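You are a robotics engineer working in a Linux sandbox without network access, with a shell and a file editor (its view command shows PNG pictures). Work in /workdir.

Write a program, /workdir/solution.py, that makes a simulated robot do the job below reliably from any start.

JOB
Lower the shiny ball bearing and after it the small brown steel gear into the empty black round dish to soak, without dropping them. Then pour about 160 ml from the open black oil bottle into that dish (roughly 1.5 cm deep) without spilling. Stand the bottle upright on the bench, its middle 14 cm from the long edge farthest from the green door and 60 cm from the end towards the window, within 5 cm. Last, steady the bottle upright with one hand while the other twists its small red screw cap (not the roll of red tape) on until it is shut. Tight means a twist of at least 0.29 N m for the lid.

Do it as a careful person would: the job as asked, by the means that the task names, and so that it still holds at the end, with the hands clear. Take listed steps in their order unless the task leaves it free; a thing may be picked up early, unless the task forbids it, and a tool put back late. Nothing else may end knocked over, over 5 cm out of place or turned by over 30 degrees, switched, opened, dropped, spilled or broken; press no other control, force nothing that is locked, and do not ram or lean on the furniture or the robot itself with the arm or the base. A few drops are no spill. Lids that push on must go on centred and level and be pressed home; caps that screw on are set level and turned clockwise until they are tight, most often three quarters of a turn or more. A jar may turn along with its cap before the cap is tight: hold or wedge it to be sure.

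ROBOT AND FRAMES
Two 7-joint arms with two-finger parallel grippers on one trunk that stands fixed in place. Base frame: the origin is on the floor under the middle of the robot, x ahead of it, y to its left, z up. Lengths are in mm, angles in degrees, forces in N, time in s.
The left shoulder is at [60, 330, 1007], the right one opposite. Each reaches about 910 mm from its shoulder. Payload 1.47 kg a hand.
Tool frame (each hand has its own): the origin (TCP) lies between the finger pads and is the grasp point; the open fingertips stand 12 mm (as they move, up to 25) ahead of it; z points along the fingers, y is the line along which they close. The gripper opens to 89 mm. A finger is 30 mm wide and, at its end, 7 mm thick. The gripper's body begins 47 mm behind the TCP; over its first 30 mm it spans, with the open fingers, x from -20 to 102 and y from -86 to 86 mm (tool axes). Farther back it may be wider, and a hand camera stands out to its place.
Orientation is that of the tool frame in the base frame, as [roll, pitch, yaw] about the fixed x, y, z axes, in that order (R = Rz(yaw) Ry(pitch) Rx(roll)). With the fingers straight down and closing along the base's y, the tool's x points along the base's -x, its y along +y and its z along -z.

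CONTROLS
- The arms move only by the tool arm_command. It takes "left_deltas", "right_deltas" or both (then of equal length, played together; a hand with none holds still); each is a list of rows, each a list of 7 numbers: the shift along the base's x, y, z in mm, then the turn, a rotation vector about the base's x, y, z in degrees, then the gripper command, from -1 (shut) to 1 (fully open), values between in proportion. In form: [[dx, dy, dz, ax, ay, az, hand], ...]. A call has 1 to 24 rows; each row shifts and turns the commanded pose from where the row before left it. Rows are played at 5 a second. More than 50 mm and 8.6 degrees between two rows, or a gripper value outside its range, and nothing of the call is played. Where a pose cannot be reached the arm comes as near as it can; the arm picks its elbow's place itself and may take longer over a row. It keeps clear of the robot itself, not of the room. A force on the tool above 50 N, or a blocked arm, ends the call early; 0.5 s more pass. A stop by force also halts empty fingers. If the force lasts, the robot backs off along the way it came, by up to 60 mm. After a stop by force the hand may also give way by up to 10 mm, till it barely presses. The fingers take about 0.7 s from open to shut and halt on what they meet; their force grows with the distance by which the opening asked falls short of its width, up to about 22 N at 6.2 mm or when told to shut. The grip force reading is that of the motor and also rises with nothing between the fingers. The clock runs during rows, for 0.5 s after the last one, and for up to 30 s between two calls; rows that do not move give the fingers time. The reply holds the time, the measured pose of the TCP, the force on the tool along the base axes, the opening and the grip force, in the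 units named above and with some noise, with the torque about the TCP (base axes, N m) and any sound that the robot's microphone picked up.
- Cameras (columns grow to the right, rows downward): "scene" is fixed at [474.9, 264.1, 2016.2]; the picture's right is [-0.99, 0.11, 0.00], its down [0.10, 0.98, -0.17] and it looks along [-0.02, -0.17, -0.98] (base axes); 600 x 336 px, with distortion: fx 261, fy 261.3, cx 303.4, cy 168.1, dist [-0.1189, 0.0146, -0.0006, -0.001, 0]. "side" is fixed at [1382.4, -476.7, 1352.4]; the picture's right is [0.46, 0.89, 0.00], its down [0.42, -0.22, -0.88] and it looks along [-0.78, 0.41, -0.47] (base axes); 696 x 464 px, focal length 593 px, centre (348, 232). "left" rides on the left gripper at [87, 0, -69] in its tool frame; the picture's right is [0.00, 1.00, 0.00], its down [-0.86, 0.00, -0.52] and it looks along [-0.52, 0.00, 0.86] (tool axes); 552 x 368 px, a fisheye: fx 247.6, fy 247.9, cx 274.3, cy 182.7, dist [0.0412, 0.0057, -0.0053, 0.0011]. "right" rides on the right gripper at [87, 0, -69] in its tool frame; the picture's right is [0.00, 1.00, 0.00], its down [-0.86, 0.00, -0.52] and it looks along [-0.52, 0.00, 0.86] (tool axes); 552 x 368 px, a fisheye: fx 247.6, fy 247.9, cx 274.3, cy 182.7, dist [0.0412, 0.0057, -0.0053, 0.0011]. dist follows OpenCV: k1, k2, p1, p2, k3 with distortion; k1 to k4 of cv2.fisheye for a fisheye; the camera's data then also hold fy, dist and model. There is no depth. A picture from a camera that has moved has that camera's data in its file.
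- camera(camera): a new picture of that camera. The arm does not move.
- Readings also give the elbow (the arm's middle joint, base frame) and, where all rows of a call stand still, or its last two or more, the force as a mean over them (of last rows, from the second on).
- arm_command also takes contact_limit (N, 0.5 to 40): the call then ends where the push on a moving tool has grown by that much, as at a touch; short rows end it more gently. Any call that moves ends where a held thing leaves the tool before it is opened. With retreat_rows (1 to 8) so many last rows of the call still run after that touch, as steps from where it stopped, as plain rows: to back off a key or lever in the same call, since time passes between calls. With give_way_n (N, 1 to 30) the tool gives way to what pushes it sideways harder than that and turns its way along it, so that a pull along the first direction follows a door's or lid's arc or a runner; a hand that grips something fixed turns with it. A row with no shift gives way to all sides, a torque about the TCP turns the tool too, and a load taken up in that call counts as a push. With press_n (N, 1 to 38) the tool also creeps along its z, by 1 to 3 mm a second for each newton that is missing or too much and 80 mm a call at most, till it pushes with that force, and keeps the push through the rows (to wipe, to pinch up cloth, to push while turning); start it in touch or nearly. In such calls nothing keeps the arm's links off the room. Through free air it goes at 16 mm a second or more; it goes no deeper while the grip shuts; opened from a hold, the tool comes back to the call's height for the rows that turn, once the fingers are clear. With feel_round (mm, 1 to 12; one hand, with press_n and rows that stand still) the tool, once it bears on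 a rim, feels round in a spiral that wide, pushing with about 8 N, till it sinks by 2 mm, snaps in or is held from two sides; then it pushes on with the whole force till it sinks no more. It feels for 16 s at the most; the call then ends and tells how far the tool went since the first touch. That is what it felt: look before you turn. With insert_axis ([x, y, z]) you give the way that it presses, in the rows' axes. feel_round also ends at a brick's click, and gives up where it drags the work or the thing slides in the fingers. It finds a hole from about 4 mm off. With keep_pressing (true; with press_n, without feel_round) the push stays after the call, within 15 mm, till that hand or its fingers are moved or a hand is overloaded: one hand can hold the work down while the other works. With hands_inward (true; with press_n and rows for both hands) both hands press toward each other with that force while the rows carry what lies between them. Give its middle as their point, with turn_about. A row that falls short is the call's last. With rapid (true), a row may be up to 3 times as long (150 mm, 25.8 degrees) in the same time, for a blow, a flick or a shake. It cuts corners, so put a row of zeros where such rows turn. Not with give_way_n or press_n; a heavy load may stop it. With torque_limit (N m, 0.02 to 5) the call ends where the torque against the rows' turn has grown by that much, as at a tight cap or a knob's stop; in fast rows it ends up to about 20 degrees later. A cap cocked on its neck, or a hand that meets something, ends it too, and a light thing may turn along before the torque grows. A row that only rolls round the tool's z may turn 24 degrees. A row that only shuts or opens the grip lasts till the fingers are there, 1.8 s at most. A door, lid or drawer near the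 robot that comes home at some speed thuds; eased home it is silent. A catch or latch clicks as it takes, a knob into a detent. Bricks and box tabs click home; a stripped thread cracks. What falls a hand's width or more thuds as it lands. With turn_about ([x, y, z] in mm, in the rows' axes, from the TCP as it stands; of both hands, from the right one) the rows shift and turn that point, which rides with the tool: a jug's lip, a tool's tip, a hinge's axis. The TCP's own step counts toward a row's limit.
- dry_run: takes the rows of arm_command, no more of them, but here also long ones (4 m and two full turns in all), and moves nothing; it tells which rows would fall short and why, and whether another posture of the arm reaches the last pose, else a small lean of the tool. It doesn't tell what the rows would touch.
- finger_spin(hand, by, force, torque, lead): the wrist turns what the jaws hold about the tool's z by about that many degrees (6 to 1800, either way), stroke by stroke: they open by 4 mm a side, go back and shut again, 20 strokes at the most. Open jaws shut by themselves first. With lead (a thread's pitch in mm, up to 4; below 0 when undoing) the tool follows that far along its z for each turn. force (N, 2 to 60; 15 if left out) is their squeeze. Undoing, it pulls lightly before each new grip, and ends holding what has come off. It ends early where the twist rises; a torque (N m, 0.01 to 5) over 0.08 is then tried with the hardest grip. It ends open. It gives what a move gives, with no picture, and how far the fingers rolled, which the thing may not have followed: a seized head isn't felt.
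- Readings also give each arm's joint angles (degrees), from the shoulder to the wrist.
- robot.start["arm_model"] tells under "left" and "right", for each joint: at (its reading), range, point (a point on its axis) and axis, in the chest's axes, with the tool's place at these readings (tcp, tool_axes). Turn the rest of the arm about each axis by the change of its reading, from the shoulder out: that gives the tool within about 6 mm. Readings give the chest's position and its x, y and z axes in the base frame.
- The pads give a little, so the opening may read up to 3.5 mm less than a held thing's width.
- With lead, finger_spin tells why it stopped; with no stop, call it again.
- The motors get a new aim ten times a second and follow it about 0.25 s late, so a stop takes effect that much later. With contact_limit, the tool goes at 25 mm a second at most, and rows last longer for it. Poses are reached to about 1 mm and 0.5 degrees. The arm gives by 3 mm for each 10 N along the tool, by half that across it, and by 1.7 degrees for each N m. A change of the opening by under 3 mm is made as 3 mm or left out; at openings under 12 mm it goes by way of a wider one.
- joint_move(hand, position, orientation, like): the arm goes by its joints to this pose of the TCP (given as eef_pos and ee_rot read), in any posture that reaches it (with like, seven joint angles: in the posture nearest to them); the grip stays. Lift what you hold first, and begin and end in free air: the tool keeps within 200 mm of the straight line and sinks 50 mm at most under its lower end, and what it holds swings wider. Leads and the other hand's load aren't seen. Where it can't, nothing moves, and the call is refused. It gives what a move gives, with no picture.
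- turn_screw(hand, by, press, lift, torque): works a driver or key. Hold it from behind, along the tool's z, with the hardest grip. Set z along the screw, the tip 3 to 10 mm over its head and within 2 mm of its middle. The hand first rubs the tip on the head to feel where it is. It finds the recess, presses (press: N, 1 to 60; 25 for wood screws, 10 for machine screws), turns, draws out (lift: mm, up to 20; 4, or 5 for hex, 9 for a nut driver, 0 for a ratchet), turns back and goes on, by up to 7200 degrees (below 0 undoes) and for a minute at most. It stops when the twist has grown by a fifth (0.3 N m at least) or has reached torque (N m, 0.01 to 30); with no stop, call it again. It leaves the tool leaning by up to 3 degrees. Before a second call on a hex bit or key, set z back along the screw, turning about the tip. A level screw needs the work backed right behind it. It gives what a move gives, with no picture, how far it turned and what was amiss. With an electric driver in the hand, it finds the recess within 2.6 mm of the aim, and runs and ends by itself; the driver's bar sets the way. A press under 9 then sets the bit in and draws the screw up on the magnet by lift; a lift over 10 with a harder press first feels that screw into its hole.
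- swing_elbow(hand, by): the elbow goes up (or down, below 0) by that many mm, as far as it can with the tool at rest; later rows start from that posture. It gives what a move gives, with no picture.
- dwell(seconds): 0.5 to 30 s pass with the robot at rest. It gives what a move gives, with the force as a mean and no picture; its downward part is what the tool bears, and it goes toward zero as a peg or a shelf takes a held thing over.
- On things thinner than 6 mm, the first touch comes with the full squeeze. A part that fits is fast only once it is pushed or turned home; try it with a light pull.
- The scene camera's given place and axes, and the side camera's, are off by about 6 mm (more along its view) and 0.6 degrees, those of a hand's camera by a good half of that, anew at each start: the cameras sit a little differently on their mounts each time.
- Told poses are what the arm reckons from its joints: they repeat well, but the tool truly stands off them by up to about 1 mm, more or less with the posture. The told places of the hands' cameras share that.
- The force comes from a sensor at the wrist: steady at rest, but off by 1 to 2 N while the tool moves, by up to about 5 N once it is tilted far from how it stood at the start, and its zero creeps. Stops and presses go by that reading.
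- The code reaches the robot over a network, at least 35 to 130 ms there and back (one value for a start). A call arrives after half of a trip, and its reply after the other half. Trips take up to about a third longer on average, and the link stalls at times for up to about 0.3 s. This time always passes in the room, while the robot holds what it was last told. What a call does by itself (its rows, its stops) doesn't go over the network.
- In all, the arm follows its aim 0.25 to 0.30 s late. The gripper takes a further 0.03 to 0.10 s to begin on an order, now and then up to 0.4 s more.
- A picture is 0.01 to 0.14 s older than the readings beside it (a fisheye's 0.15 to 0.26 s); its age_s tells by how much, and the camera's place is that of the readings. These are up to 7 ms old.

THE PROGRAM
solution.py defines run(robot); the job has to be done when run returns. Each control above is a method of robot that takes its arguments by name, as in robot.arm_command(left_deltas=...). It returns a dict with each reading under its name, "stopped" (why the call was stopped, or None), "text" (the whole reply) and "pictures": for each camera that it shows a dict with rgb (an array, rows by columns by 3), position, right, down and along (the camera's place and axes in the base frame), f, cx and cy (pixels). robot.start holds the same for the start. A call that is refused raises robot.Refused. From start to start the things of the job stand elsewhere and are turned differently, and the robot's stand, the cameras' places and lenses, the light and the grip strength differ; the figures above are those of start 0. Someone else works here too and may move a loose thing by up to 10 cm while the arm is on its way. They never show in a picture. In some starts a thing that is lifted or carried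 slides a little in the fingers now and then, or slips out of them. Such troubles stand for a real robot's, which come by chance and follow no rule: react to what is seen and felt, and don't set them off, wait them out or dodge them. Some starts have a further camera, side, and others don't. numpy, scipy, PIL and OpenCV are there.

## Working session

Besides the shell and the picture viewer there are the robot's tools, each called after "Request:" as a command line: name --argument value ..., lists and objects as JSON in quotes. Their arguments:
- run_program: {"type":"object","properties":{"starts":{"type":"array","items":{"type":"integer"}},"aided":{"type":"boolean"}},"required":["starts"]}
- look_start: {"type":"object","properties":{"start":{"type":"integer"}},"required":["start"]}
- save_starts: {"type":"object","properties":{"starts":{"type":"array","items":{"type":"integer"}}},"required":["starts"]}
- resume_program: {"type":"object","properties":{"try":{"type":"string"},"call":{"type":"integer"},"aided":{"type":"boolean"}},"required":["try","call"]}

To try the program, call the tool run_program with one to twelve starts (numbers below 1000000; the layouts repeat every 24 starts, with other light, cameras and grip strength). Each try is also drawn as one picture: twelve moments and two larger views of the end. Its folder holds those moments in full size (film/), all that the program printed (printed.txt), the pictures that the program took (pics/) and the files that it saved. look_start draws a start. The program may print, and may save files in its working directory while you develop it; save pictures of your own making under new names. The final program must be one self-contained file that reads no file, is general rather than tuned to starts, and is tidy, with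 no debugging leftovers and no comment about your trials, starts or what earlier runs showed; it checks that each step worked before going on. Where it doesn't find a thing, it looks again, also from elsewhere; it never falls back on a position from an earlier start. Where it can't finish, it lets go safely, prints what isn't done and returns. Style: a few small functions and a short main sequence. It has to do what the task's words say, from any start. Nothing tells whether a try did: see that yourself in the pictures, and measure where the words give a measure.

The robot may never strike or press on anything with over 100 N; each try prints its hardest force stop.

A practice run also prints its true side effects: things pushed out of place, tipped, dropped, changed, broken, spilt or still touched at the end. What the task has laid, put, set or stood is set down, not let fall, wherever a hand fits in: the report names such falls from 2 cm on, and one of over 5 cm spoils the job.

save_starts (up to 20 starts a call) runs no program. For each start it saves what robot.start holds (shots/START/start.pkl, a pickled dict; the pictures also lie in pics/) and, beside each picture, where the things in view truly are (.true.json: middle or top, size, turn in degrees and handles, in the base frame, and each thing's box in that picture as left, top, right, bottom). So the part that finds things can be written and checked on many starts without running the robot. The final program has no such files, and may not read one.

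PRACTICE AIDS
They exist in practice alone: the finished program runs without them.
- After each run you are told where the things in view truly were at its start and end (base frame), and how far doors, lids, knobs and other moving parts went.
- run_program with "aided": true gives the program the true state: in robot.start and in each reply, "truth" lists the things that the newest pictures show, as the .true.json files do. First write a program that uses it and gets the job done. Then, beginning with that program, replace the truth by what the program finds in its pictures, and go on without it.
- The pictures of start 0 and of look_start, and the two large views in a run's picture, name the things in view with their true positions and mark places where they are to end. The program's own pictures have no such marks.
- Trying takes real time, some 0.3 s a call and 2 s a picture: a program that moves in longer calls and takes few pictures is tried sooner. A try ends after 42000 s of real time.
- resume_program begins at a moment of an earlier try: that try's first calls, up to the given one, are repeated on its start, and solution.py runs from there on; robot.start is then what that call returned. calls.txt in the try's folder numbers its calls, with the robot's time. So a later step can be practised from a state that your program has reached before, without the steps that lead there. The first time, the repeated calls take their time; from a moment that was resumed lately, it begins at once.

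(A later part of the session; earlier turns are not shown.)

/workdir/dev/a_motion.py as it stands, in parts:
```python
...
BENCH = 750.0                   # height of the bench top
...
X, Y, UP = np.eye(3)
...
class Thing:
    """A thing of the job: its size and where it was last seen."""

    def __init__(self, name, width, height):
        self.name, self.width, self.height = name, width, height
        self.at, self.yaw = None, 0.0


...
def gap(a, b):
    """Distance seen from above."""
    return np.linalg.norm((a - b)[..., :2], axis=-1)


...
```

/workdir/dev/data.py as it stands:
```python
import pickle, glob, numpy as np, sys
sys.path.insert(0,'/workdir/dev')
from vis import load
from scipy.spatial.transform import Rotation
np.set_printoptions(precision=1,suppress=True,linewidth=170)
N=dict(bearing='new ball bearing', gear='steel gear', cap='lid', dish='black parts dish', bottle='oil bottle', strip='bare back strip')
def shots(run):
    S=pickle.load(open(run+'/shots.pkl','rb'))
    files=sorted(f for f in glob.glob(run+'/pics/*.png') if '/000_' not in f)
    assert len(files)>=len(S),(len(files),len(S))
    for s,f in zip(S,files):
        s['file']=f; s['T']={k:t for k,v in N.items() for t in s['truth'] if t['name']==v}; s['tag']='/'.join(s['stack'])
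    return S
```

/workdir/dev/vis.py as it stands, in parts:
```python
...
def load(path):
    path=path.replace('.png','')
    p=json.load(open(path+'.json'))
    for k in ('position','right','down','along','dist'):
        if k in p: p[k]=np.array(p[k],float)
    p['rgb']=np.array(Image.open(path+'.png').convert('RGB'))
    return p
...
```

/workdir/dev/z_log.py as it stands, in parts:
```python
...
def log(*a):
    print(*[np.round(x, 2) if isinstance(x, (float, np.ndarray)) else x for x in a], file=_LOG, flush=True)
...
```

View /workdir/pics/m2.png

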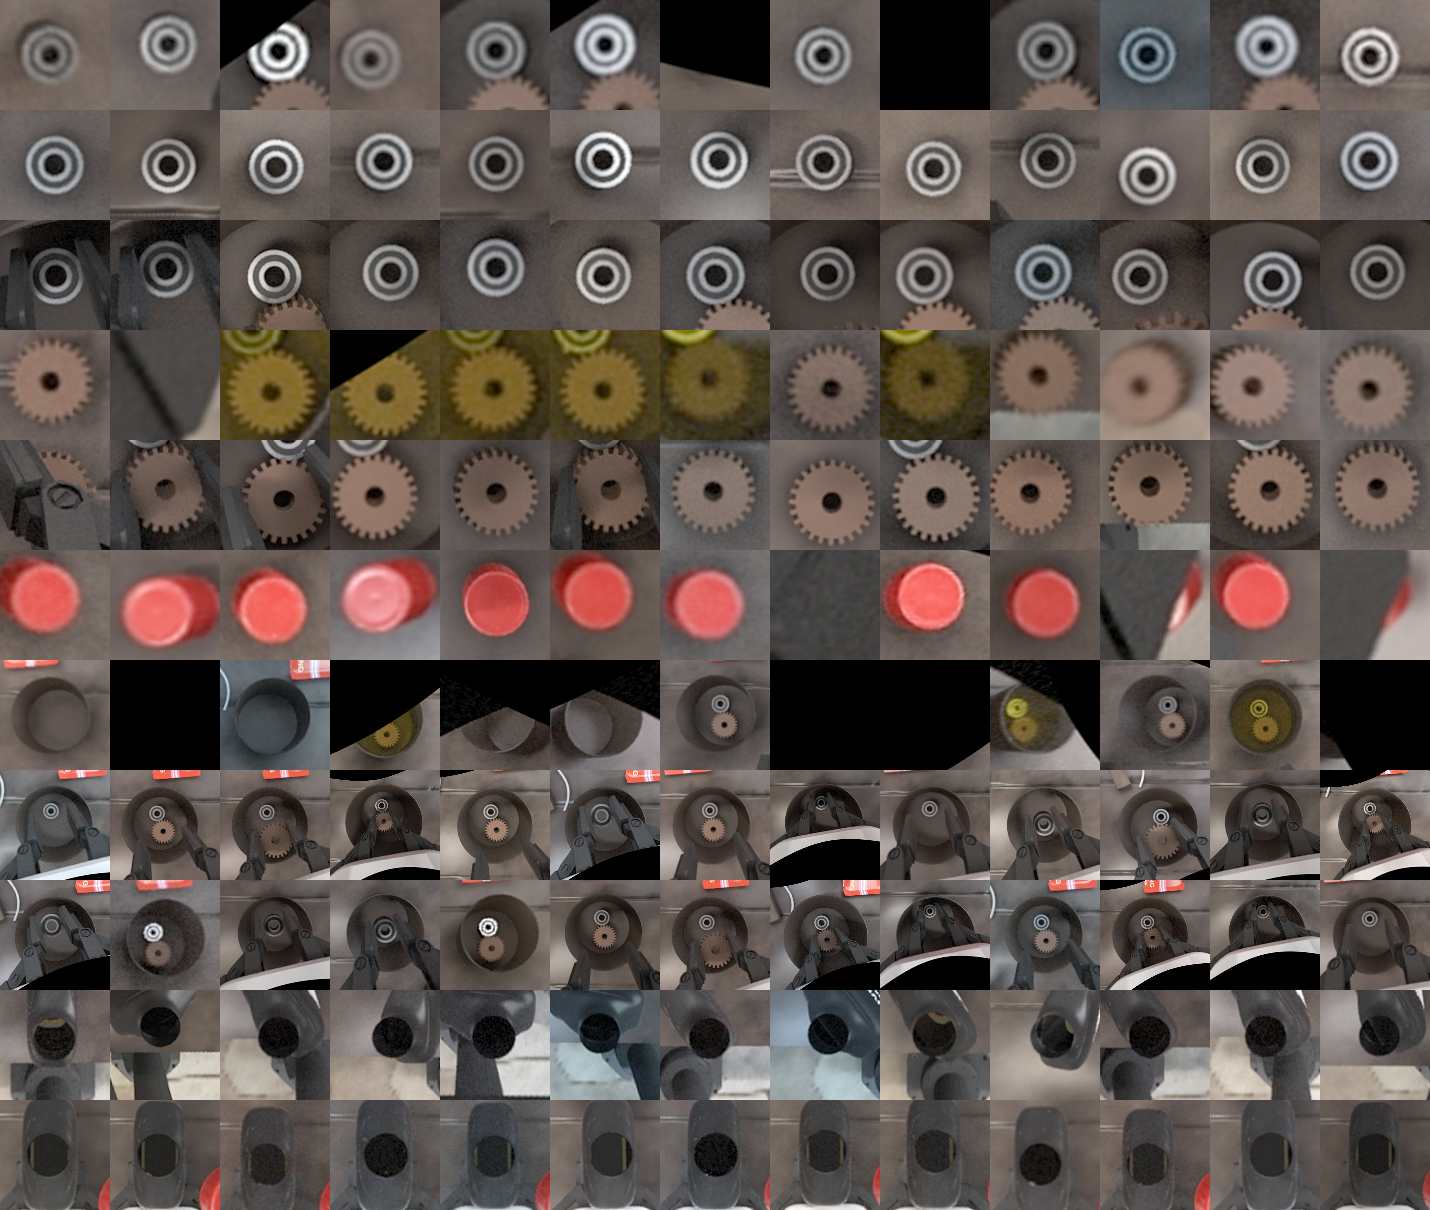

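```bash
cd /workdir; cat > dev/b_vision.py <<'EOF'

# ---------------------------------------------------------------- seeing

class View:
    """A picture of a hand's fisheye camera, to be read at points in the room."""

    def __init__(self, picture, pos, rot, opening, mount):
        rgb = np.log(cv2.GaussianBlur(picture["rgb"].astype(np.float32), (0, 0), 0.7) + 4)
        self.layers = {"light": rgb.mean(axis=2), "red": rgb[..., 0] - rgb[..., 1:].mean(axis=2)}
        self.picture, self.pos, self.rot, self.opening = picture, pos, rot, opening
        self.mount_on(mount)

    def mount_on(self, mount):
        """Corrects the camera's told place and axes by a shift and a turn in the tool's frame."""
        told = np.array([self.picture[axis] for axis in ("right", "down", "along")], float).T
        self.eye = self.picture["position"] + self.rot @ mount[:3]
        self.axes = Rotation.from_rotvec(self.rot @ mount[3:], degrees=True).as_matrix() @ told

    def pixels(self, points):
        ray, lens = (points - self.eye) @ self.axes, self.picture
        side = np.hypot(ray[..., 0], ray[..., 1]) + 1e-9
        angle = np.arctan2(side, ray[..., 2])
        scale = angle * np.polyval([*lens["dist"][::-1], 1], angle ** 2) / side
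        return (lens["cx"] + lens["f"] * scale * ray[..., 0], lens["cy"] + lens["fy"] * scale * ray[..., 1],
                angle < 1.0)

    def hidden(self, points):
        """Which points lie behind the hand's own fingers or body."""
        eye, ray = (self.eye - self.pos) @ self.rot, (points - self.eye) @ self.rot
        hidden = np.zeros(points.shape[:-1], bool)
        for x in (17, -15):
            _, y, z = np.moveaxis(eye + ray * ((x - eye[0]) / np.minimum(ray[..., :1], -1e-3)), -1, 0)
            out = np.abs(y) - self.opening / 2
            hidden |= (z < -38) | ((z < 27) & (out > -4) & (out < 14 - np.minimum(z - 10, 0)))
        return hidden

    def read(self, layer, points):
        """The layer's values at a grid of points; NaN where they are not in sight."""
        u, v, inside = self.pixels(points)
        values = cv2.remap(self.layers[layer], u.astype(np.float32), v.astype(np.float32),
                           cv2.INTER_LINEAR, borderValue=np.nan)
        return np.where(inside & ~self.hidden(points), values, np.float32("nan"))


def grid(low, high, step):
    """Points at bench height, x along the first axis and y along the second."""
    x, y = np.meshgrid(np.arange(low[0], high[0], step), np.arange(low[1], high[1], step), indexing="ij")
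    return np.dstack([x, y, np.full(x.shape, BENCH)])
EOF
cat >> dev/data.py <<'EOF'
def lib():
    g={}; exec(open('/workdir/dev/a_motion.py').read()+open('/workdir/dev/b_vision.py').read(), g); return g
def view(L,s,mount=np.zeros(6)):
    return L['View'](load(s['file']), np.array(s['pos']), Rotation.from_euler('xyz',s['rot'],degrees=True).as_matrix(), s['width'], mount)
def foot(t): return np.array([*t['centre'][:2], t['foot_top_z'][0]])
EOF
python - <<'EOF'
import sys,os,warnings; sys.path.insert(0,'dev'); warnings.simplefilter('ignore')
from data import *
import cv2
from PIL import Image
L=lib(); ims=[]
for run in sorted(glob.glob('runs/010_*'))[:10]:
    S=shots(run)[:8]; G=L['grid']((350,-760),(1060,560),4); A=[]
    for s in S:
        v=view(L,s); a=v.read('light',G); A.append(a-np.nanmedian(a[55:120,90:260]))
    m=np.nanmean(A,0); ims.append(np.nan_to_num(np.clip(110+70*m,0,255))[::-1,::-1])
    if len(ims)==1: keep=[np.nan_to_num(np.clip(110+70*a,0,255))[::-1,::-1] for a in A]
S=shots('runs/010_start27'); ex=[]
for s in [S[9],S[14],S[16],S[20]]:
    v=view(L,s); p=v.picture; U,V=np.meshgrid(np.arange(552),np.arange(368)); x=(U-p['cx'])/p['f']; y=(V-p['cy'])/p['fy']; r=np.hypot(x,y)+1e-9; t=r/(1+.04*r*r)
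    P=v.eye+300*np.dstack([np.sin(t)*x/r,np.sin(t)*y/r,np.cos(t)])@v.axes.T
    g=np.clip((v.layers['light']-1.5)*60,0,255); g=np.where(np.isnan(v.read('light',P)),g*.6+100,g); ex.append(cv2.resize(g.astype(np.float32),ims[0].shape[::-1]))
ims=ims[:8]+keep[:2]+keep[4:6]+ex
Image.fromarray(np.vstack([np.hstack(ims[i:i+4]) for i in range(0,16,4)]).astype(np.uint8)).save('pics/m3.png')
EOF
```

```text
(no output)
```

View /workdir/pics/m3.png

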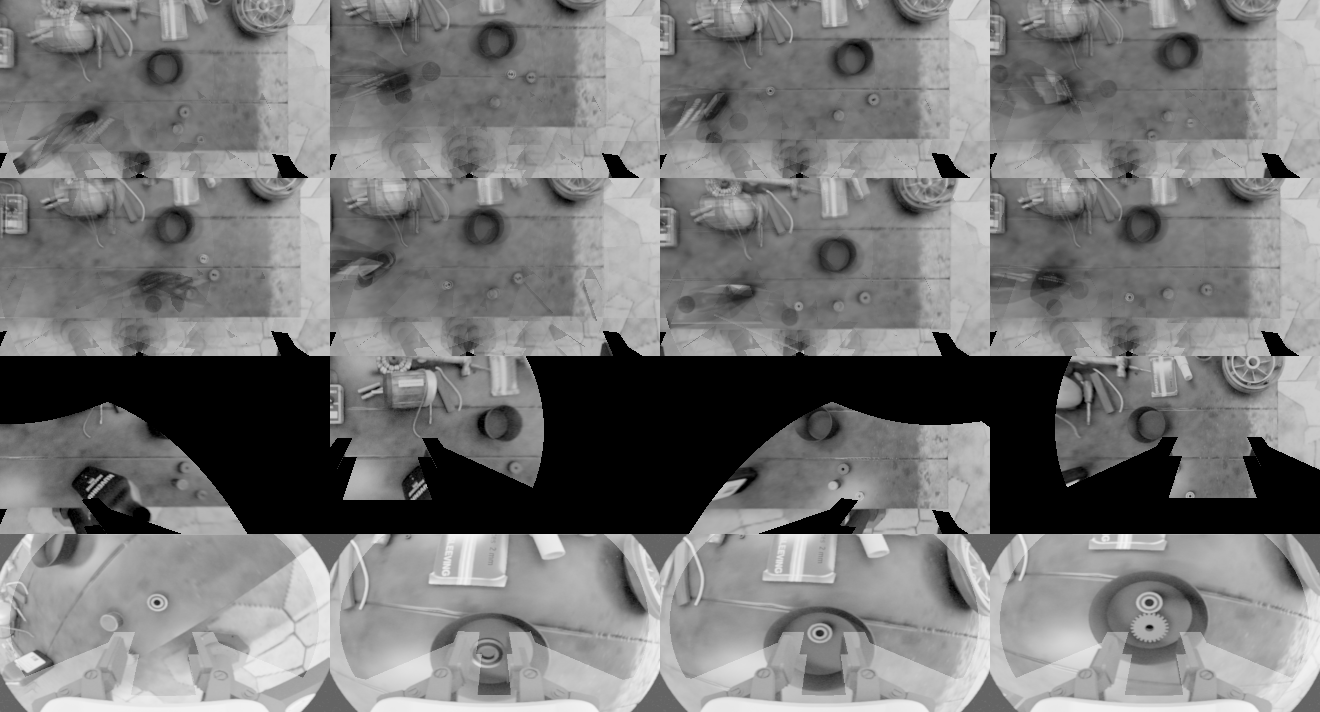

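```bash
cd /workdir; python - <<'EOF'
import sys,os,warnings; sys.path.insert(0,'dev'); warnings.simplefilter('ignore')
from data import *
import cv2
from scipy.signal import find_peaks
L=lib()
for run in sorted(glob.glob('runs/010_*')):
    S=shots(run)[:8]; top=[s['T']['strip']['top'] for s in S if 'strip' in s['T']][0]; e,n=top[0]-130,top[1]-700
    G=L['grid']((350,-800),(950,500),2); PX=[];PY=[];M=[]
    for s in S:
        a=view(L,s).read('light',G); gx,gy=np.gradient(cv2.GaussianBlur(a,(7,7),1.2)); nrm=np.hypot(gx,gy)+.01
        gx,gy=gx/nrm,gy/nrm
        PX.append(np.nansum(gx[:,150:550],1)/np.maximum(np.isfinite(gx[:,150:550]).sum(1),150))
        i0=int((e-350)/2); PY.append(np.nansum(gy[i0:i0+180],0)/np.maximum(np.isfinite(gy[i0:i0+180]).sum(0),100))
    def peaks(P,o,true,lim):
        out=''
        for sg in (-1,1):
            p=np.sort(cv2.dilate(np.array(P)*sg,np.ones((1,5))),0)[-3:].mean(0)[:lim]; k=find_peaks(p,distance=8)[0]; k=k[np.argsort(-p[k])[:3]]
            out+=' |'+' '.join(f'{o+2*i-true:.0f}:{p[i]:.2f}' for i in k)
        return out
    print(run[-2:],'edge',peaks(PX,350,e,200),'  end',peaks(PY,-800,n,250))
# radial profiles
from scipy.optimize import minimize
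ALL=[s for r in sorted(glob.glob('runs/010_*')) for s in shots(r)]
A=np.linspace(0,2*np.pi,48,endpoint=False); U=np.c_[np.cos(A),np.sin(A),0*A]
np.set_printoptions(precision=2)
for k,tag,rs,fit in (('bearing','pick/spot',np.arange(1,22.),(6,'light',1)),('gear','pick/spot',np.arange(1,27.),(4.5,'light',1)),('cap','pick/spot',np.arange(14,26.),(20,'red',-1)),('dish','carry_to_dish/spot/',np.arange(58,72.),(65,'light',1)),('bottle','seat_cap/spot',np.arange(10,22.),(15,'light',1))):
    P={'light':[],'red':[]}
    for s in ALL:
        if tag not in s['tag'] or k not in s['T'] or (k!='bottle' and s['T'][k]['centre'][2]>780): continue
        t=s['T'][k]; c=np.array([*t['centre'][:2],t['foot_top_z'][1]]); v=view(L,s)
        if k in('bearing','gear','cap') and np.hypot(*(c[:2]-s['pos'][:2]))>30: continue
        def f(d):
            a=v.read(fit[1],c+(*d,0)+np.array([fit[0]-1.5,fit[0]+1.5])[:,None,None]*U); return -np.nansum(np.tanh(fit[2]*(a[1]-a[0])/.5))
        d=min([(x,y) for x in range(-8,9,2) for y in range(-8,9,2)],key=f); d=minimize(f,d,method='Nelder-Mead',options=dict(initial_simplex=np.array(d)+[[0,0],[1,0],[0,1.]])).x
        for l in P:
            a=np.nanmedian(v.read(l,c+(*d,0)+rs[:,None,None]*U),1); P[l].append(a-a[-1])
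    print(k,len(P['red']),rs[[0,-1]]); print(' light',np.nanmedian(P['light'],0)); 
    if k in('gear','cap'): print(' red  ',np.nanmedian(P['red'],0))
EOF
```

```text
24 edge  |202:0.79 4:0.50 -34:0.41 |208:0.76 150:0.28 166:0.22   end  |4:0.69 124:0.67 98:0.35 |14:0.34 226:0.24 260:0.18
25 edge  |2:0.71 66:0.36 -154:0.34 |134:0.27 -8:0.26 14:0.23   end  |4:0.82 126:0.69 100:0.43 |10:0.50 222:0.32 76:0.23
26 edge  |200:0.82 0:0.52 -86:0.42 |208:0.77 192:0.60 10:0.27   end  |0:0.82 126:0.67 102:0.41 |10:0.29 216:0.23 70:0.18
27 edge  |196:0.66 -2:0.53 -96:0.43 |206:0.65 188:0.46 10:0.27   end  |10:0.79 130:0.69 -100:0.24 |22:0.27 226:0.24 -26:0.18
28 edge  |198:0.80 4:0.45 -98:0.40 |208:0.79 190:0.64 228:0.23   end  |6:0.83 130:0.66 76:0.28 |330:0.26 14:0.25 222:0.19
29 edge  |200:0.84 6:0.46 -94:0.43 |208:0.74 138:0.29 14:0.28   end  |14:0.76 132:0.68 108:0.35 |20:0.37 230:0.28 86:0.23
30 edge  |202:0.82 8:0.60 -32:0.38 |210:0.79 194:0.63 144:0.33   end  |-6:0.73 122:0.66 90:0.31 |6:0.26 220:0.23 54:0.20
31 edge  |198:0.86 -2:0.52 -98:0.45 |206:0.80 190:0.57 138:0.38   end  |-8:0.82 120:0.66 90:0.37 |8:0.40 66:0.22 220:0.18
32 edge  |196:0.73 -36:0.46 -14:0.38 |204:0.79 134:0.26 8:0.25   end  |-4:0.75 118:0.66 92:0.36 |10:0.31 322:0.24 68:0.18
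33 edge  |206:0.60 6:0.50 -90:0.46 |214:0.60 198:0.35 14:0.26   end  |2:0.84 126:0.68 72:0.26 |12:0.37 326:0.25 72:0.24
37 edge  |198:0.60 2:0.50 -96:0.41 |208:0.63 192:0.40 140:0.23   end  |0:0.82 120:0.67 62:0.28 |12:0.28 218:0.24 72:0.20
46 edge  |0:0.68 60:0.36 -154:0.32 |188:0.60 132:0.27 -12:0.25   end  |-6:0.82 118:0.68 96:0.41 |6:0.44 222:0.27 -64:0.23
bearing 13 [ 1. 21.]
 light [-1.64 -1.61 -1.57 -1.53 -1.3  -0.11  0.63  0.82  0.6   0.07 -0.23 -0.16  0.3   0.71  0.73  0.43 -0.01 -0.11 -0.07 -0.03  0.  ]
gear 11 [ 1. 26.]
 light [-1.84 -1.88 -1.45 -1.04 -0.55  0.15  0.45  0.51  0.51  0.51  0.5   0.5   0.5   0.5   0.49  0.5   0.51  0.53  0.52  0.46  0.31  0.21  0.07 -0.   -0.    0.  ]
 red   [-0.06  0.11  0.2   0.22  0.21  0.21  0.18  0.2   0.2   0.21  0.21  0.21  0.21  0.21  0.21  0.21  0.21  0.2   0.2   0.19  0.19  0.17  0.14  0.09  0.03  0.  ]
cap 11 [14. 25.]
 light [ 0.28  0.39  0.44  0.45  0.47  0.3   0.03 -0.06 -0.06 -0.05 -0.02  0.  ]
 red   [1.37 1.29 1.17 1.2  1.14 0.94 0.73 0.42 0.09 0.01 0.   0.  ]
dish 44 [58. 71.]
 light [-1.01 -0.98 -0.94 -0.88 -0.86 -0.78 -0.7  -0.52 -0.26 -0.09 -0.05 -0.03 -0.02  0.  ]
bottle 16 [10. 21.]
 light [-0.9  -0.91 -0.91 -0.91 -0.8  -0.49 -0.26 -0.13 -0.08 -0.07 -0.03  0.  ]
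```

```bash
cd /workdir; python - <<'EOF'
s=open('dev/a_motion.py').read()
s=s.replace('''    """A thing of the job: its size and where it was last seen."""

    def __init__(self, name, width, height):
        self.name, self.width, self.height = name, width, height
''','''    """A thing of the job: its size, its looks and where it was last seen.

    A ring is a round edge: the layer it shows in, its height, its radius, and the sign of the
    layer's change across it, going outward.
    """

    def __init__(self, name, width, height, *rings):
        self.name, self.width, self.height, self.rings = name, width, height, rings
''')
open('dev/a_motion.py','w').write(s)
EOF
cat >> dev/b_vision.py <<'EOF'


def slopes(image, blur, weak):
    """Directions in which an image brightens: unit vectors, shorter where the change is weak."""
    size = 2 * int(2 * blur) + 1
    slope = np.nan_to_num(np.gradient(cv2.GaussianBlur(image, (size, size), blur)))
    return slope / (np.hypot(*slope) + weak)


def ring_map(view, thing, points, step):
    """How well the thing's rings show, up to 1, if its foot stood at each point of a grid."""
    score, fields = 0, {}
    for layer, height, radius, sign in thing.rings:
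        if (layer, height) not in fields:
            image = view.read(layer, points + height * UP)
            fields[layer, height] = slopes(image, 1.0 if step < 2 else 1.2, WEAK[layer] * step)
        span = int(radius / step) + 2
        offset = np.mgrid[-span:span + 1, -span:span + 1] + 1e-9
        distance = np.hypot(*offset)
        weight = np.maximum(1 - np.abs(distance - radius / step), 0)
        for field, kernel in zip(fields[layer, height], offset / distance * weight / weight.sum()):
            score += sign * cv2.filter2D(field, -1, kernel, borderType=cv2.BORDER_CONSTANT)
    return score / len(thing.rings)


WEAK = dict(light=0.02, red=0.008)
THINGS = dict(
    bearing=Thing("bearing", 32, 10, ("light", 10, 5.8, 1), ("light", 10, 9.7, -1), ("light", 10, 12.8, 1), ("light", 10, 16.3, -1)),
    gear=Thing("gear", 42, 12, ("light", 12, 4.8, 1), ("red", 12, 21.5, -1), ("light", 12, 21.5, -1)),
    cap=Thing("cap", 40, 22, ("red", 22, 20.3, -1), ("red", 11, 20.3, -1), ("red", 0, 20.3, -1)),
    dish=Thing("dish", 130, 46, ("light", 46, 65.3, 1), ("light", 4, 57, -1)),
    bottle=Thing("neck", 33, 20, ("light", 223, 15.2, 1)))
EOF
cat > dev/t_ring.py <<'EOF'
import sys,os,warnings; sys.path.insert(0,'dev'); warnings.simplefilter('ignore')
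from data import *
import cv2
L=lib(); np.set_printoptions(precision=2)
RUNS=sorted(glob.glob('runs/010_*'))
for k,tags in (('bearing',['calib','pick/spot']),('bearing',['spot_dish','carry_to_dish/spot/']),('gear',['pick/spot']),('gear',['carry_to_dish/spot/']),('cap',['pick/spot']),('dish',['spot_dish']),('dish',['carry_to_dish/spot/']),('dish',['watch']),('bottle',['seat_cap/spot']),('bottle',['shift_bottle/spot'])):
    R=[]
    for run in RUNS:
        for s in shots(run):
            if k not in s['T'] or not any(t in s['tag'] for t in tags): continue
            c=foot(s['T'][k])
            if c[2]>760 or ('watch' not in s['tag'] and np.hypot(*(c[:2]-s['pos'][:2]))>70): continue
            if k=='gear' and 'carry' in s['tag'] and s['width']<45: continue
            step=2 if k=='dish' else 1
            G=L['grid'](c-190,c+190,step)+(0,0,c[2]-750); m=L['ring_map'](view(L,s),L['THINGS'][k],G,step)
            d=L['gap'](G,c); i=np.unravel_index(np.where(d<12,m,-1).argmax(),m.shape)
            R.append((m[i],d[i],m[(d>15)&(d<130)].max()))
    R=np.array(R); print(k,tags,len(R),'true',np.percentile(R[:,0],[0,10,50,100]),'err',np.percentile(R[:,1],[50,100]),'false',np.percentile(R[:,2],[50,90,100]),'margin',(R[:,0]-R[:,2]).min().round(2))
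for k in ('bearing','gear','cap','dish'):
    out=[]
    for run in RUNS:
        S=shots(run)[:8]; top=[s['T']['strip']['top'] for s in S if 'strip' in s['T']][0]; e,n=top[0]-130,top[1]-700
        c=foot([s['T'][k] for s in S if k in s['T']][0]); step=3 if k=='dish' else 1.25
        G=L['grid']((e-70,n),(e+540,n+1150),step); w=2*int(7/step)+1
        M=np.sort([cv2.dilate(L['ring_map'](view(L,s),L['THINGS'][k],G,step),np.ones((w,w))) for s in S],0)[-2:].mean(0)
        d=L['gap'](G,c); f=np.where((d>30)&(G[...,0]>e)&(G[...,0]<e+(470 if k=='dish' else 400)),M,0); i=np.unravel_index(f.argmax(),f.shape)
        out.append(f'{M[d<10].max():.2f}/{f[i]:.2f}@{G[i][0]-e:.0f},{G[i][1]-n:.0f}')
    print(k,*out)
EOF
time python dev/t_ring.py
```

```text
bearing ['calib', 'pick/spot'] 73 true [0.9  0.92 0.94 0.95] err [2.24 9.85] false [0.2  0.23 0.28] margin 0.66
bearing ['spot_dish', 'carry_to_dish/spot/'] 55 true [0.52 0.64 0.93 0.95] err [3.16 9.06] false [0.23 0.27 0.33] margin 0.3
gear ['pick/spot'] 11 true [0.61 0.62 0.67 0.75] err [5.   9.22] false [0.29 0.47 0.6 ] margin 0.02
gear ['carry_to_dish/spot/'] 11 true [0.58 0.61 0.62 0.7 ] err [5.39 8.25] false [0.31 0.32 0.34] margin 0.26
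cap ['pick/spot'] 12 true [0.35 0.79 0.83 0.88] err [4.04 9.06] false [0.37 0.57 0.63] margin -0.08
dish ['spot_dish'] 23 true [0.13 0.2  0.37 0.56] err [ 4.  10.2] false [0.17 0.24 0.26] margin -0.04
dish ['carry_to_dish/spot/'] 44 true [0.06 0.12 0.41 0.65] err [ 4.24 11.66] false [0.18 0.28 0.35] margin -0.09
dish ['watch'] 11 true [0.47 0.47 0.53 0.55] err [ 5.66 11.66] false [0.25 0.27 0.53] margin -0.06
bottle ['seat_cap/spot'] 16 true [0.81 0.82 0.87 0.95] err [ 4.35 10.  ] false [0.65 0.67 0.67] margin 0.17
bottle ['shift_bottle/spot'] 26 true [0.66 0.81 0.94 0.96] err [ 7.81 11.7 ] false [0.69 0.77 0.9 ] margin -0.24
bearing 0.66/0.23@160,419 0.87/0.23@208,412 0.82/0.22@156,302 0.67/0.22@14,508 0.73/0.22@168,350 0.86/0.23@155,356 0.78/0.21@129,342 0.84/0.22@108,285 0.83/0.21@148,619 0.84/0.22@29,468 0.80/0.22@79,309 0.84/0.22@235,339
gear 0.73/0.50@98,448 0.71/0.54@96,446 0.78/0.50@96,444 0.71/0.52@91,450 0.79/0.49@95,445 0.74/0.52@91,454 0.70/0.49@99,441 0.75/0.49@96,448 0.76/0.48@94,441 0.65/0.48@101,446 0.71/0.51@95,442 0.74/0.53@92,441
cap 0.81/0.50@115,476 0.91/0.52@109,479 0.87/0.54@159,300 0.86/0.52@104,480 0.82/0.56@172,349 0.88/0.55@109,479 0.81/0.52@130,334 0.86/0.54@99,480 0.78/0.58@88,420 0.81/0.51@34,474 0.87/0.53@79,310 0.91/0.55@99,480
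dish 0.60/0.22@326,534 0.54/0.23@311,471 0.53/0.25@305,426 0.53/0.32@329,432 0.53/0.28@335,540 0.56/0.29@332,516 0.49/0.20@467,567 0.54/0.25@341,576 0.50/0.19@326,504 0.54/0.24@329,486 0.56/0.25@320,477 0.56/0.20@416,675
real	1m40.030s
user	1m33.188s
sys	0m6.515s
```

```bash
cd /workdir; python - <<'EOF'
s=open('dev/b_vision.py').read()
s=s[:s.index('def slopes')]+'''def slopes(image, weak):
    """Directions in which an image rises: unit vectors, shorter where the rise is weak."""
    slope = np.array(np.gradient(cv2.GaussianBlur(image, (5, 5), 1.0)))
    return slope / (np.hypot(*slope) + weak)


def ring_map(view, thing, points, step):
    """How well the faintest of a thing's rings shows, up to 1, for a foot at each grid point."""
    scores, fields = [], {}
    for layer, height, radius, change in thing.rings:
        if (layer, height) not in fields:
            fields[layer, height] = slopes(view.read(layer, points + height * UP), abs(change) * step / 30)
        field, span = fields[layer, height], int(radius / step) + 2
        offset = np.mgrid[-span:span + 1, -span:span + 1] + 1e-9
        weight = np.maximum(1 - np.abs(np.hypot(*offset) - radius / step), 0)
        weight /= weight.sum()
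        outward = sum(cv2.filter2D(np.nan_to_num(part), -1, kernel)
                      for part, kernel in zip(field, weight * offset / np.hypot(*offset)))
        in_sight = cv2.filter2D(np.isfinite(field.sum(axis=0)).astype(np.float32), -1, weight)
        scores.append(np.sign(change) * outward / np.maximum(in_sight, 0.6))
    return np.min(scores, axis=0)


def best_ring(views, thing, near, reach):
    """The score and place of a round thing within reach of a point, as most views agree on it."""
    step = 1.0 if thing.width < 60 else 2.0
    margin = reach + thing.width / 2 + 8
    points = level_grid(near - margin, near + margin, step, near[2])
    maps = [ring_map(view, thing, points, step) for view in views]
    inside = gap(points, near) < reach
    score = np.where(inside, maps[0], 0)
    top = np.unravel_index(score.argmax(), score.shape)
    weight = np.maximum(score - 0.7 * score[top], 0) * (gap(points, points[top]) < 4 * step) + 1e-12
    return score[top], np.tensordot(weight, points, 2) / weight.sum()

def level_grid(low, high, step, z):
    return grid(low, high, step) + (z - BENCH) * UP

def fit_mount(views, thing, seen):
    """The camera's shift and turn on its mount that make all sightings of a thing agree."""
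    top = thing.rings[0][1] * UP
    marks = [view.pixels(place + top)[:2] for view, place in zip(views, seen)]

    def misses(guess):
        for view in views:
            view.mount_on(guess[:6])
        spot = np.r_[guess[6:], seen[0][2]] + top
        pixels = np.ravel([view.pixels(spot)[:2] for view in views]) - np.ravel(marks)
        return np.r_[pixels / 0.4, guess[:3] / 4, guess[3:6] / 0.35]

    fit = least_squares(misses, np.r_[np.zeros(6), seen[0][:2]], diff_step=None)
    return fit.x[:6], np.r_[fit.x[6:], seen[0][2]], np.abs(fit.fun[:-6]).max() * 0.4

THINGS = dict(
    bearing=Thing("bearing", 32, 10, ("light", 10, 5.8, 0.6), ("light", 10, 9.7, -0.6), ("light", 10, 12.8, 0.6), ("light", 10, 16.3, -0.6)),
    gear=Thing("gear", 42, 12, ("light", 12, 4.8, 1), ("red", 12, 21.5, -0.2)),
    cap=Thing("cap", 40, 22, ("red", 22, 20.3, -2)),
    dish=Thing("dish", 130, 46, ("light", 46, 65.3, 0.6)),
    bottle=Thing("neck", 33, 20, ("light", 223, 15.2, 0.8)))
'''
open('dev/b_vision.py','w').write(s)
EOF
cat > dev/t_cal.py <<'EOF'
import sys,os,warnings; sys.path.insert(0,'dev'); warnings.simplefilter('ignore')
from data import *
L=lib(); M={}
for run in sorted(glob.glob('runs/010_*')):
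    S=shots(run)
    for cam in ('left','right'):
        C=[s for s in S if 'calibrate' in s['tag'] and s['cam']==cam][:5]
        if not C: continue
        k=min(('bearing','gear'),key=lambda k:np.hypot(*(foot(C[2]['T'][k])-C[2]['pos'])[:2]) if k in C[2]['T'] else 999); th=L['THINGS'][k]; c=foot(C[0]['T'][k])
        Vs=[view(L,s) for s in C]; seen=[L['best_ring']([v],th,c,20)[1] for v in Vs]
        m,p,res=L['fit_mount'](Vs,th,seen); M[run,cam]=m
        print(run[-2:],cam,k,m,'err',(p-c)[:2],'res',res.round(2))
pickle.dump(M,open('dev/mounts.pkl','wb'))
EOF
python dev/t_cal.py
sed -i "s/m=L\['ring_map'\](view(L,s),/m=L['ring_map'](view(L,s,MO.get((run,s['cam']),np.zeros(6))),/; s/^RUNS=/MO=pickle.load(open('dev\/mounts.pkl','rb')); RUNS=/" dev/t_ring.py; python dev/t_ring.py
```

```text
24 right bearing [ 3.   0.5 -3.3 -0.2  0.3 -0. ] err [0.8 0.5] res 0.31
25 right bearing [ 0.3  0.1 -1.8 -0.2  0.1  0. ] err [0.8 0.4] res 0.25
26 right bearing [-0.8 -3.7 -1.6 -0.3  0.1  0. ] err [0.1 0.2] res 0.29
27 right bearing [-0.9  5.1 -0.4 -0.4 -0.  -0.1] err [-0.6  0.1] res 0.27
28 right bearing [-0.7  1.3  0.3 -0.3 -0.1 -0. ] err [ 1.1 -0.6] res 0.32
29 right bearing [-1.8  7.1 -1.7 -0.3 -0.  -0.1] err [-0.2  0.9] res 0.2
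30 right bearing [-3.  -1.1  0.5  0.2 -0.2  0. ] err [0.8 0.3] res 0.08
31 right bearing [-0.8  0.7  5.1 -0.  -0.2 -0. ] err [ 1.1 -0.1] res 0.19
32 right bearing [ 0.1 -0.6  2.2 -0.  -0.1 -0. ] err [ 1.5 -0.5] res 0.41
33 right bearing [-5.   1.9 -0.4 -0.1 -0.2 -0. ] err [ 0.3 -0.5] res 0.22
37 right bearing [ 0.  -1.8 -4.5  0.2  0.2  0. ] err [-1.1  1.3] res 0.17
46 left bearing [ 0.9  1.5 -0.2  0.2  0.1 -0. ] err [-0.1 -0.3] res 0.33
46 right gear [ 2.7 -8.  -2.6 -1.6  0.5  0.1] err [-1.1  0.7] res 2.84
bearing ['calib', 'pick/spot'] 73 true [0.88 0.91 0.93 0.95] err [1.   2.24] false [0.1  0.13 0.21] margin 0.71
bearing ['spot_dish', 'carry_to_dish/spot/'] 55 true [0.6  0.66 0.91 0.94] err [1.   2.24] false [0.15 0.19 0.25] margin 0.44
gear ['pick/spot'] 11 true [0.53 0.55 0.57 0.71] err [3.16 6.  ] false [0.29 0.36 0.41] margin 0.16
gear ['carry_to_dish/spot/'] 11 true [0.46 0.49 0.52 0.58] err [5.   5.39] false [0.38 0.41 0.46] margin 0.07
cap ['pick/spot'] 12 true [0.41 0.73 0.77 0.78] err [ 3.08 11.05] false [0.19 0.21 0.54] margin -0.13
dish ['spot_dish'] 23 true [0.38 0.42 0.73 0.87] err [2.   6.32] false [0.45 0.51 0.54] margin 0.06
dish ['carry_to_dish/spot/'] 44 true [0.29 0.43 0.75 0.87] err [2.83 7.21] false [0.45 0.52 0.58] margin -0.1
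dish ['watch'] 11 true [0.7  0.71 0.72 0.78] err [ 4.47 10.77] false [0.59 0.61 0.61] margin 0.08
bottle ['seat_cap/spot'] 16 true [0.77 0.8  0.83 0.94] err [1.41 3.16] false [0.64 0.72 0.76] margin 0.08
bottle ['shift_bottle/spot'] 26 true [0.64 0.79 0.92 0.95] err [ 7.94 11.7 ] false [0.66 0.75 0.88] margin -0.24
bearing 0.51/0.08@131,779 0.80/0.10@208,412 0.69/0.08@209,741 0.43/0.10@201,652 0.52/0.13@140,602 0.78/0.08@206,594 0.65/0.07@214,692 0.77/0.09@188,714 0.74/0.08@218,680 0.74/0.06@190,652 0.69/0.09@208,642 0.75/0.08@179,646
gear 0.64/0.43@110,471 0.61/0.43@94,474 0.67/0.43@106,472 0.68/0.49@106,475 0.70/0.40@344,1110 0.63/0.39@108,478 0.70/0.40@110,474 0.65/0.40@106,482 0.64/0.45@106,450 0.63/0.47@345,1086 0.71/0.46@110,466 0.64/0.41@101,470
cap 0.63/0.43@115,476 0.68/0.48@109,479 0.67/0.46@104,484 0.65/0.46@101,485 0.65/0.35@344,1085 0.67/0.44@108,480 0.65/0.37@112,478 0.67/0.45@102,482 0.64/0.34@112,478 0.67/0.45@121,471 0.67/0.44@112,478 0.68/0.49@99,480
dish 0.67/0.55@323,474 0.59/0.54@320,477 0.59/0.54@311,429 0.58/0.59@329,432 0.60/0.51@341,549 0.63/0.55@332,516 0.66/0.53@305,432 0.59/0.54@347,579 0.62/0.53@326,504 0.58/0.52@329,486 0.59/0.52@323,480 0.60/0.47@281,576
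```

```bash
cd /workdir; python - <<'EOF'
s=open('dev/b_vision.py').read()
a=s.index('def slopes'); b=s.index('def best_ring')
s=s[:a]+'''def slopes(image, faint):
    """Directions in which an image rises: unit vectors that fade out where the rise is faint."""
    slope = np.array(np.gradient(cv2.GaussianBlur(image, (5, 5), 1.0)))
    size = np.hypot(*slope)
    return slope * size / (size ** 2 + faint ** 2)


def ring_map(view, thing, points, step):
    """How well a thing's rings show, up to 1, for a foot at each point of a grid."""
    outward = np.moveaxis(points - view.eye, -1, 0)
    outward, images, score = outward[:2] / -outward[2], {}, 1
    for index, (layer, radius, slope, top, bottom) in enumerate(thing.rings):
        field, in_sight = 0, 0
        for height, far_side in ((top, True), (bottom, False)):
            if (layer, height) not in images:
                images[layer, height] = view.read(layer, points + height * UP)
            normals = np.sign(slope) * slopes(images[layer, height], abs(slope) * step)
            in_sight = in_sight + np.isfinite(normals.sum(axis=0)) / 2
            field = field + np.nan_to_num(normals) * (((normals * outward).sum(axis=0) > -0.12) == far_side)
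        span = int(radius / step) + 2
        offset = np.mgrid[-span:span + 1, -span:span + 1] + 1e-9
        ring = np.maximum(1 - np.abs(np.hypot(*offset) - radius / step), 0)
        ring /= ring.sum()
        match = sum(cv2.filter2D(f, -1, k) for f, k in zip(field, ring * offset / np.hypot(*offset)))
        match /= np.maximum(cv2.filter2D(in_sight, -1, ring), 0.6)
        score = score * np.maximum(cv2.dilate(match, np.ones((5, 5))) if index else match, 0)
    return score ** (1 / len(thing.rings))


'''+s[b:]
s=s.replace("top = thing.rings[0][1] * UP","top = thing.rings[0][3] * UP")
s=s[:s.index('THINGS = dict')]+'''THINGS = dict(
    bearing=Thing("bearing", 32, 10, ("light", 5.8, 0.1, 10, 10), ("light", 9.7, -0.03, 10, 10), ("light", 16.3, -0.03, 10, 10)),
    gear=Thing("gear", 42, 12, ("red", 21, -0.012, 12, 0), ("light", 4.8, 0.1, 12, 12)),
    cap=Thing("cap", 40, 22, ("red", 20.3, -0.13, 22, 0)),
    dish=Thing("dish", 130, 46, ("light", 65.3, 0.03, 46, 0)),
    bottle=Thing("neck", 33, 20, ("light", 15.2, 0.06, 223, 223)))
'''
open('dev/b_vision.py','w').write(s)
EOF
python dev/t_cal.py | tail -4; python dev/t_ring.py
```

```text
33 right bearing [-4.9  2.  -0.9 -0.  -0.2 -0. ] err [ 0.2 -0.4] res 0.18
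37 right bearing [-0.2 -1.8 -4.2  0.1  0.1  0. ] err [-1.1  1.2] res 0.19
46 left bearing [ 1.   1.3 -0.5  0.1  0.1 -0. ] err [ 0.  -0.2] res 0.2
46 right gear [-0.7 -7.8  5.9 -2.1  0.1  0.1] err [-0.2 -0.5] res 4.05
bearing ['calib', 'pick/spot'] 73 true [0.96 0.97 0.98 0.99] err [1.   2.24] false [0.23 0.31 0.55] margin 0.42
bearing ['spot_dish', 'carry_to_dish/spot/'] 55 true [0.84 0.87 0.98 0.99] err [1.   2.24] false [0.33 0.4  0.53] margin 0.45
gear ['pick/spot'] 11 true [0.69 0.7  0.75 0.81] err [3.  5.1] false [0.27 0.29 0.33] margin 0.42
gear ['carry_to_dish/spot/'] 11 true [0.65 0.65 0.67 0.7 ] err [4.47 5.83] false [0.33 0.45 0.45] margin 0.23
cap ['pick/spot'] 12 true [0.53 0.73 0.76 0.82] err [1.41 3.16] false [0.12 0.13 0.23] margin 0.29
dish ['spot_dish'] 23 true [0.42 0.45 0.72 0.95] err [2.   6.32] false [0.36 0.42 0.47] margin 0.03
dish ['carry_to_dish/spot/'] 44 true [0.34 0.46 0.75 0.92] err [2.   6.32] false [0.34 0.4  0.49] margin -0.01
dish ['watch'] 11 true [0.67 0.67 0.72 0.86] err [ 5.66 11.66] false [0.42 0.47 0.76] margin -0.05
bottle ['seat_cap/spot'] 16 true [0.78 0.79 0.86 0.98] err [1.71 3.  ] false [0.6  0.72 0.76] margin 0.09
bottle ['shift_bottle/spot'] 26 true [0.63 0.8  0.96 0.98] err [ 7.81 11.7 ] false [0.61 0.7  0.89] margin -0.27
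bearing 0.70/0.40@41,808 0.92/0.33@178,876 0.85/0.41@110,988 0.61/0.40@149,822 0.70/0.40@151,511 0.90/0.30@379,768 0.81/0.33@188,856 0.88/0.32@156,998 0.87/0.33@345,1120 0.88/0.36@171,666 0.83/0.42@238,704 0.88/0.33@399,845
gear 0.79/0.43@348,1126 0.76/0.34@359,1120 0.79/0.44@350,1122 0.83/0.42@352,1119 0.80/0.42@346,1119 0.77/0.41@349,1128 0.83/0.44@348,1106 0.80/0.42@352,1120 0.75/0.46@344,1119 0.89/0.48@356,1111 0.83/0.40@109,454 0.80/0.37@350,1119
cap 0.45/0.22@112,478 0.53/0.26@109,479 0.49/0.27@109,479 0.46/0.27@99,480 0.47/0.20@301,781 0.52/0.29@109,479 0.45/0.23@112,478 0.54/0.29@99,480 0.51/0.18@90,421 0.50/0.23@121,471 0.48/0.18@112,478 0.52/0.25@99,480
dish 0.74/0.39@170,816 0.67/0.35@167,849 0.66/0.36@311,429 0.62/0.44@335,435 0.63/0.46@122,585 0.63/0.37@350,522 0.63/0.39@293,492 0.59/0.39@347,579 0.61/0.46@335,444 0.69/0.42@224,735 0.69/0.55@221,711 0.63/0.36@284,630
```

```bash
cd /workdir; cat > dev/t_show.py <<'EOF'
import sys,os,warnings; sys.path.insert(0,'dev'); warnings.simplefilter('ignore')
from data import *
import cv2
from PIL import Image
L=lib(); MO=pickle.load(open('dev/mounts.pkl','rb')); RUNS=sorted(glob.glob('runs/010_*'))
def tile(v,layer,c,half,z,gain,txt,rad):
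    G=L['level_grid'](c-half,c+half,2*half/170,z)[:170,:170]; a=v.read(layer,G); a=np.nan_to_num(np.clip(128+gain*(a-np.nanmedian(a)),0,255))[::-1,::-1].astype(np.uint8)
    a=cv2.cvtColor(a,cv2.COLOR_GRAY2RGB)
    for t in np.linspace(0,6.28,16,endpoint=False): cv2.circle(a,(int(84.5+85*rad/half*np.cos(t)),int(84.5+85*rad/half*np.sin(t))),1,(0,255,0),-1)
    cv2.putText(a,txt,(2,12),0,.4,(255,255,0)); return a
T=[];D=[]
for run in RUNS:
    for s in shots(run):
        if 'pick/spot' in s['tag'] and 'gear' in s['T'] and np.hypot(*(foot(s['T']['gear'])-s['pos'])[:2])<30 and len(T)<8:
            v=view(L,s,MO.get((run,s['cam']),np.zeros(6))); c=foot(s['T']['gear']); sc,p=L['best_ring']([v],L['THINGS']['gear'],c,12)
            T+=[tile(v,'red',c,35,762,400,str((p-c)[:2]),21),tile(v,'light',c,35,762,100,'',21)]
        if 'carry_to_dish' in s['tag'] and 'dish' in s['T']:
            v=view(L,s,MO.get((run,s['cam']),np.zeros(6))); c=foot(s['T']['dish']); sc,p=L['best_ring']([v],L['THINGS']['dish'],c,12)
            D.append((sc-.05*np.linalg.norm(p-c),tile(v,'light',c,100,796,130,f'{run[-2:]} {sc:.2f} {(p-c)[:2]}',65.3)))
D.sort(key=lambda d:d[0]); T+=[d[1] for d in D[:12]+D[-4:]]
Image.fromarray(np.vstack([np.hstack(T[i:i+8]) for i in range(0,24,8)])).save('pics/m4.png')
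EOF
python dev/t_show.py
```

```text
(no output)
```

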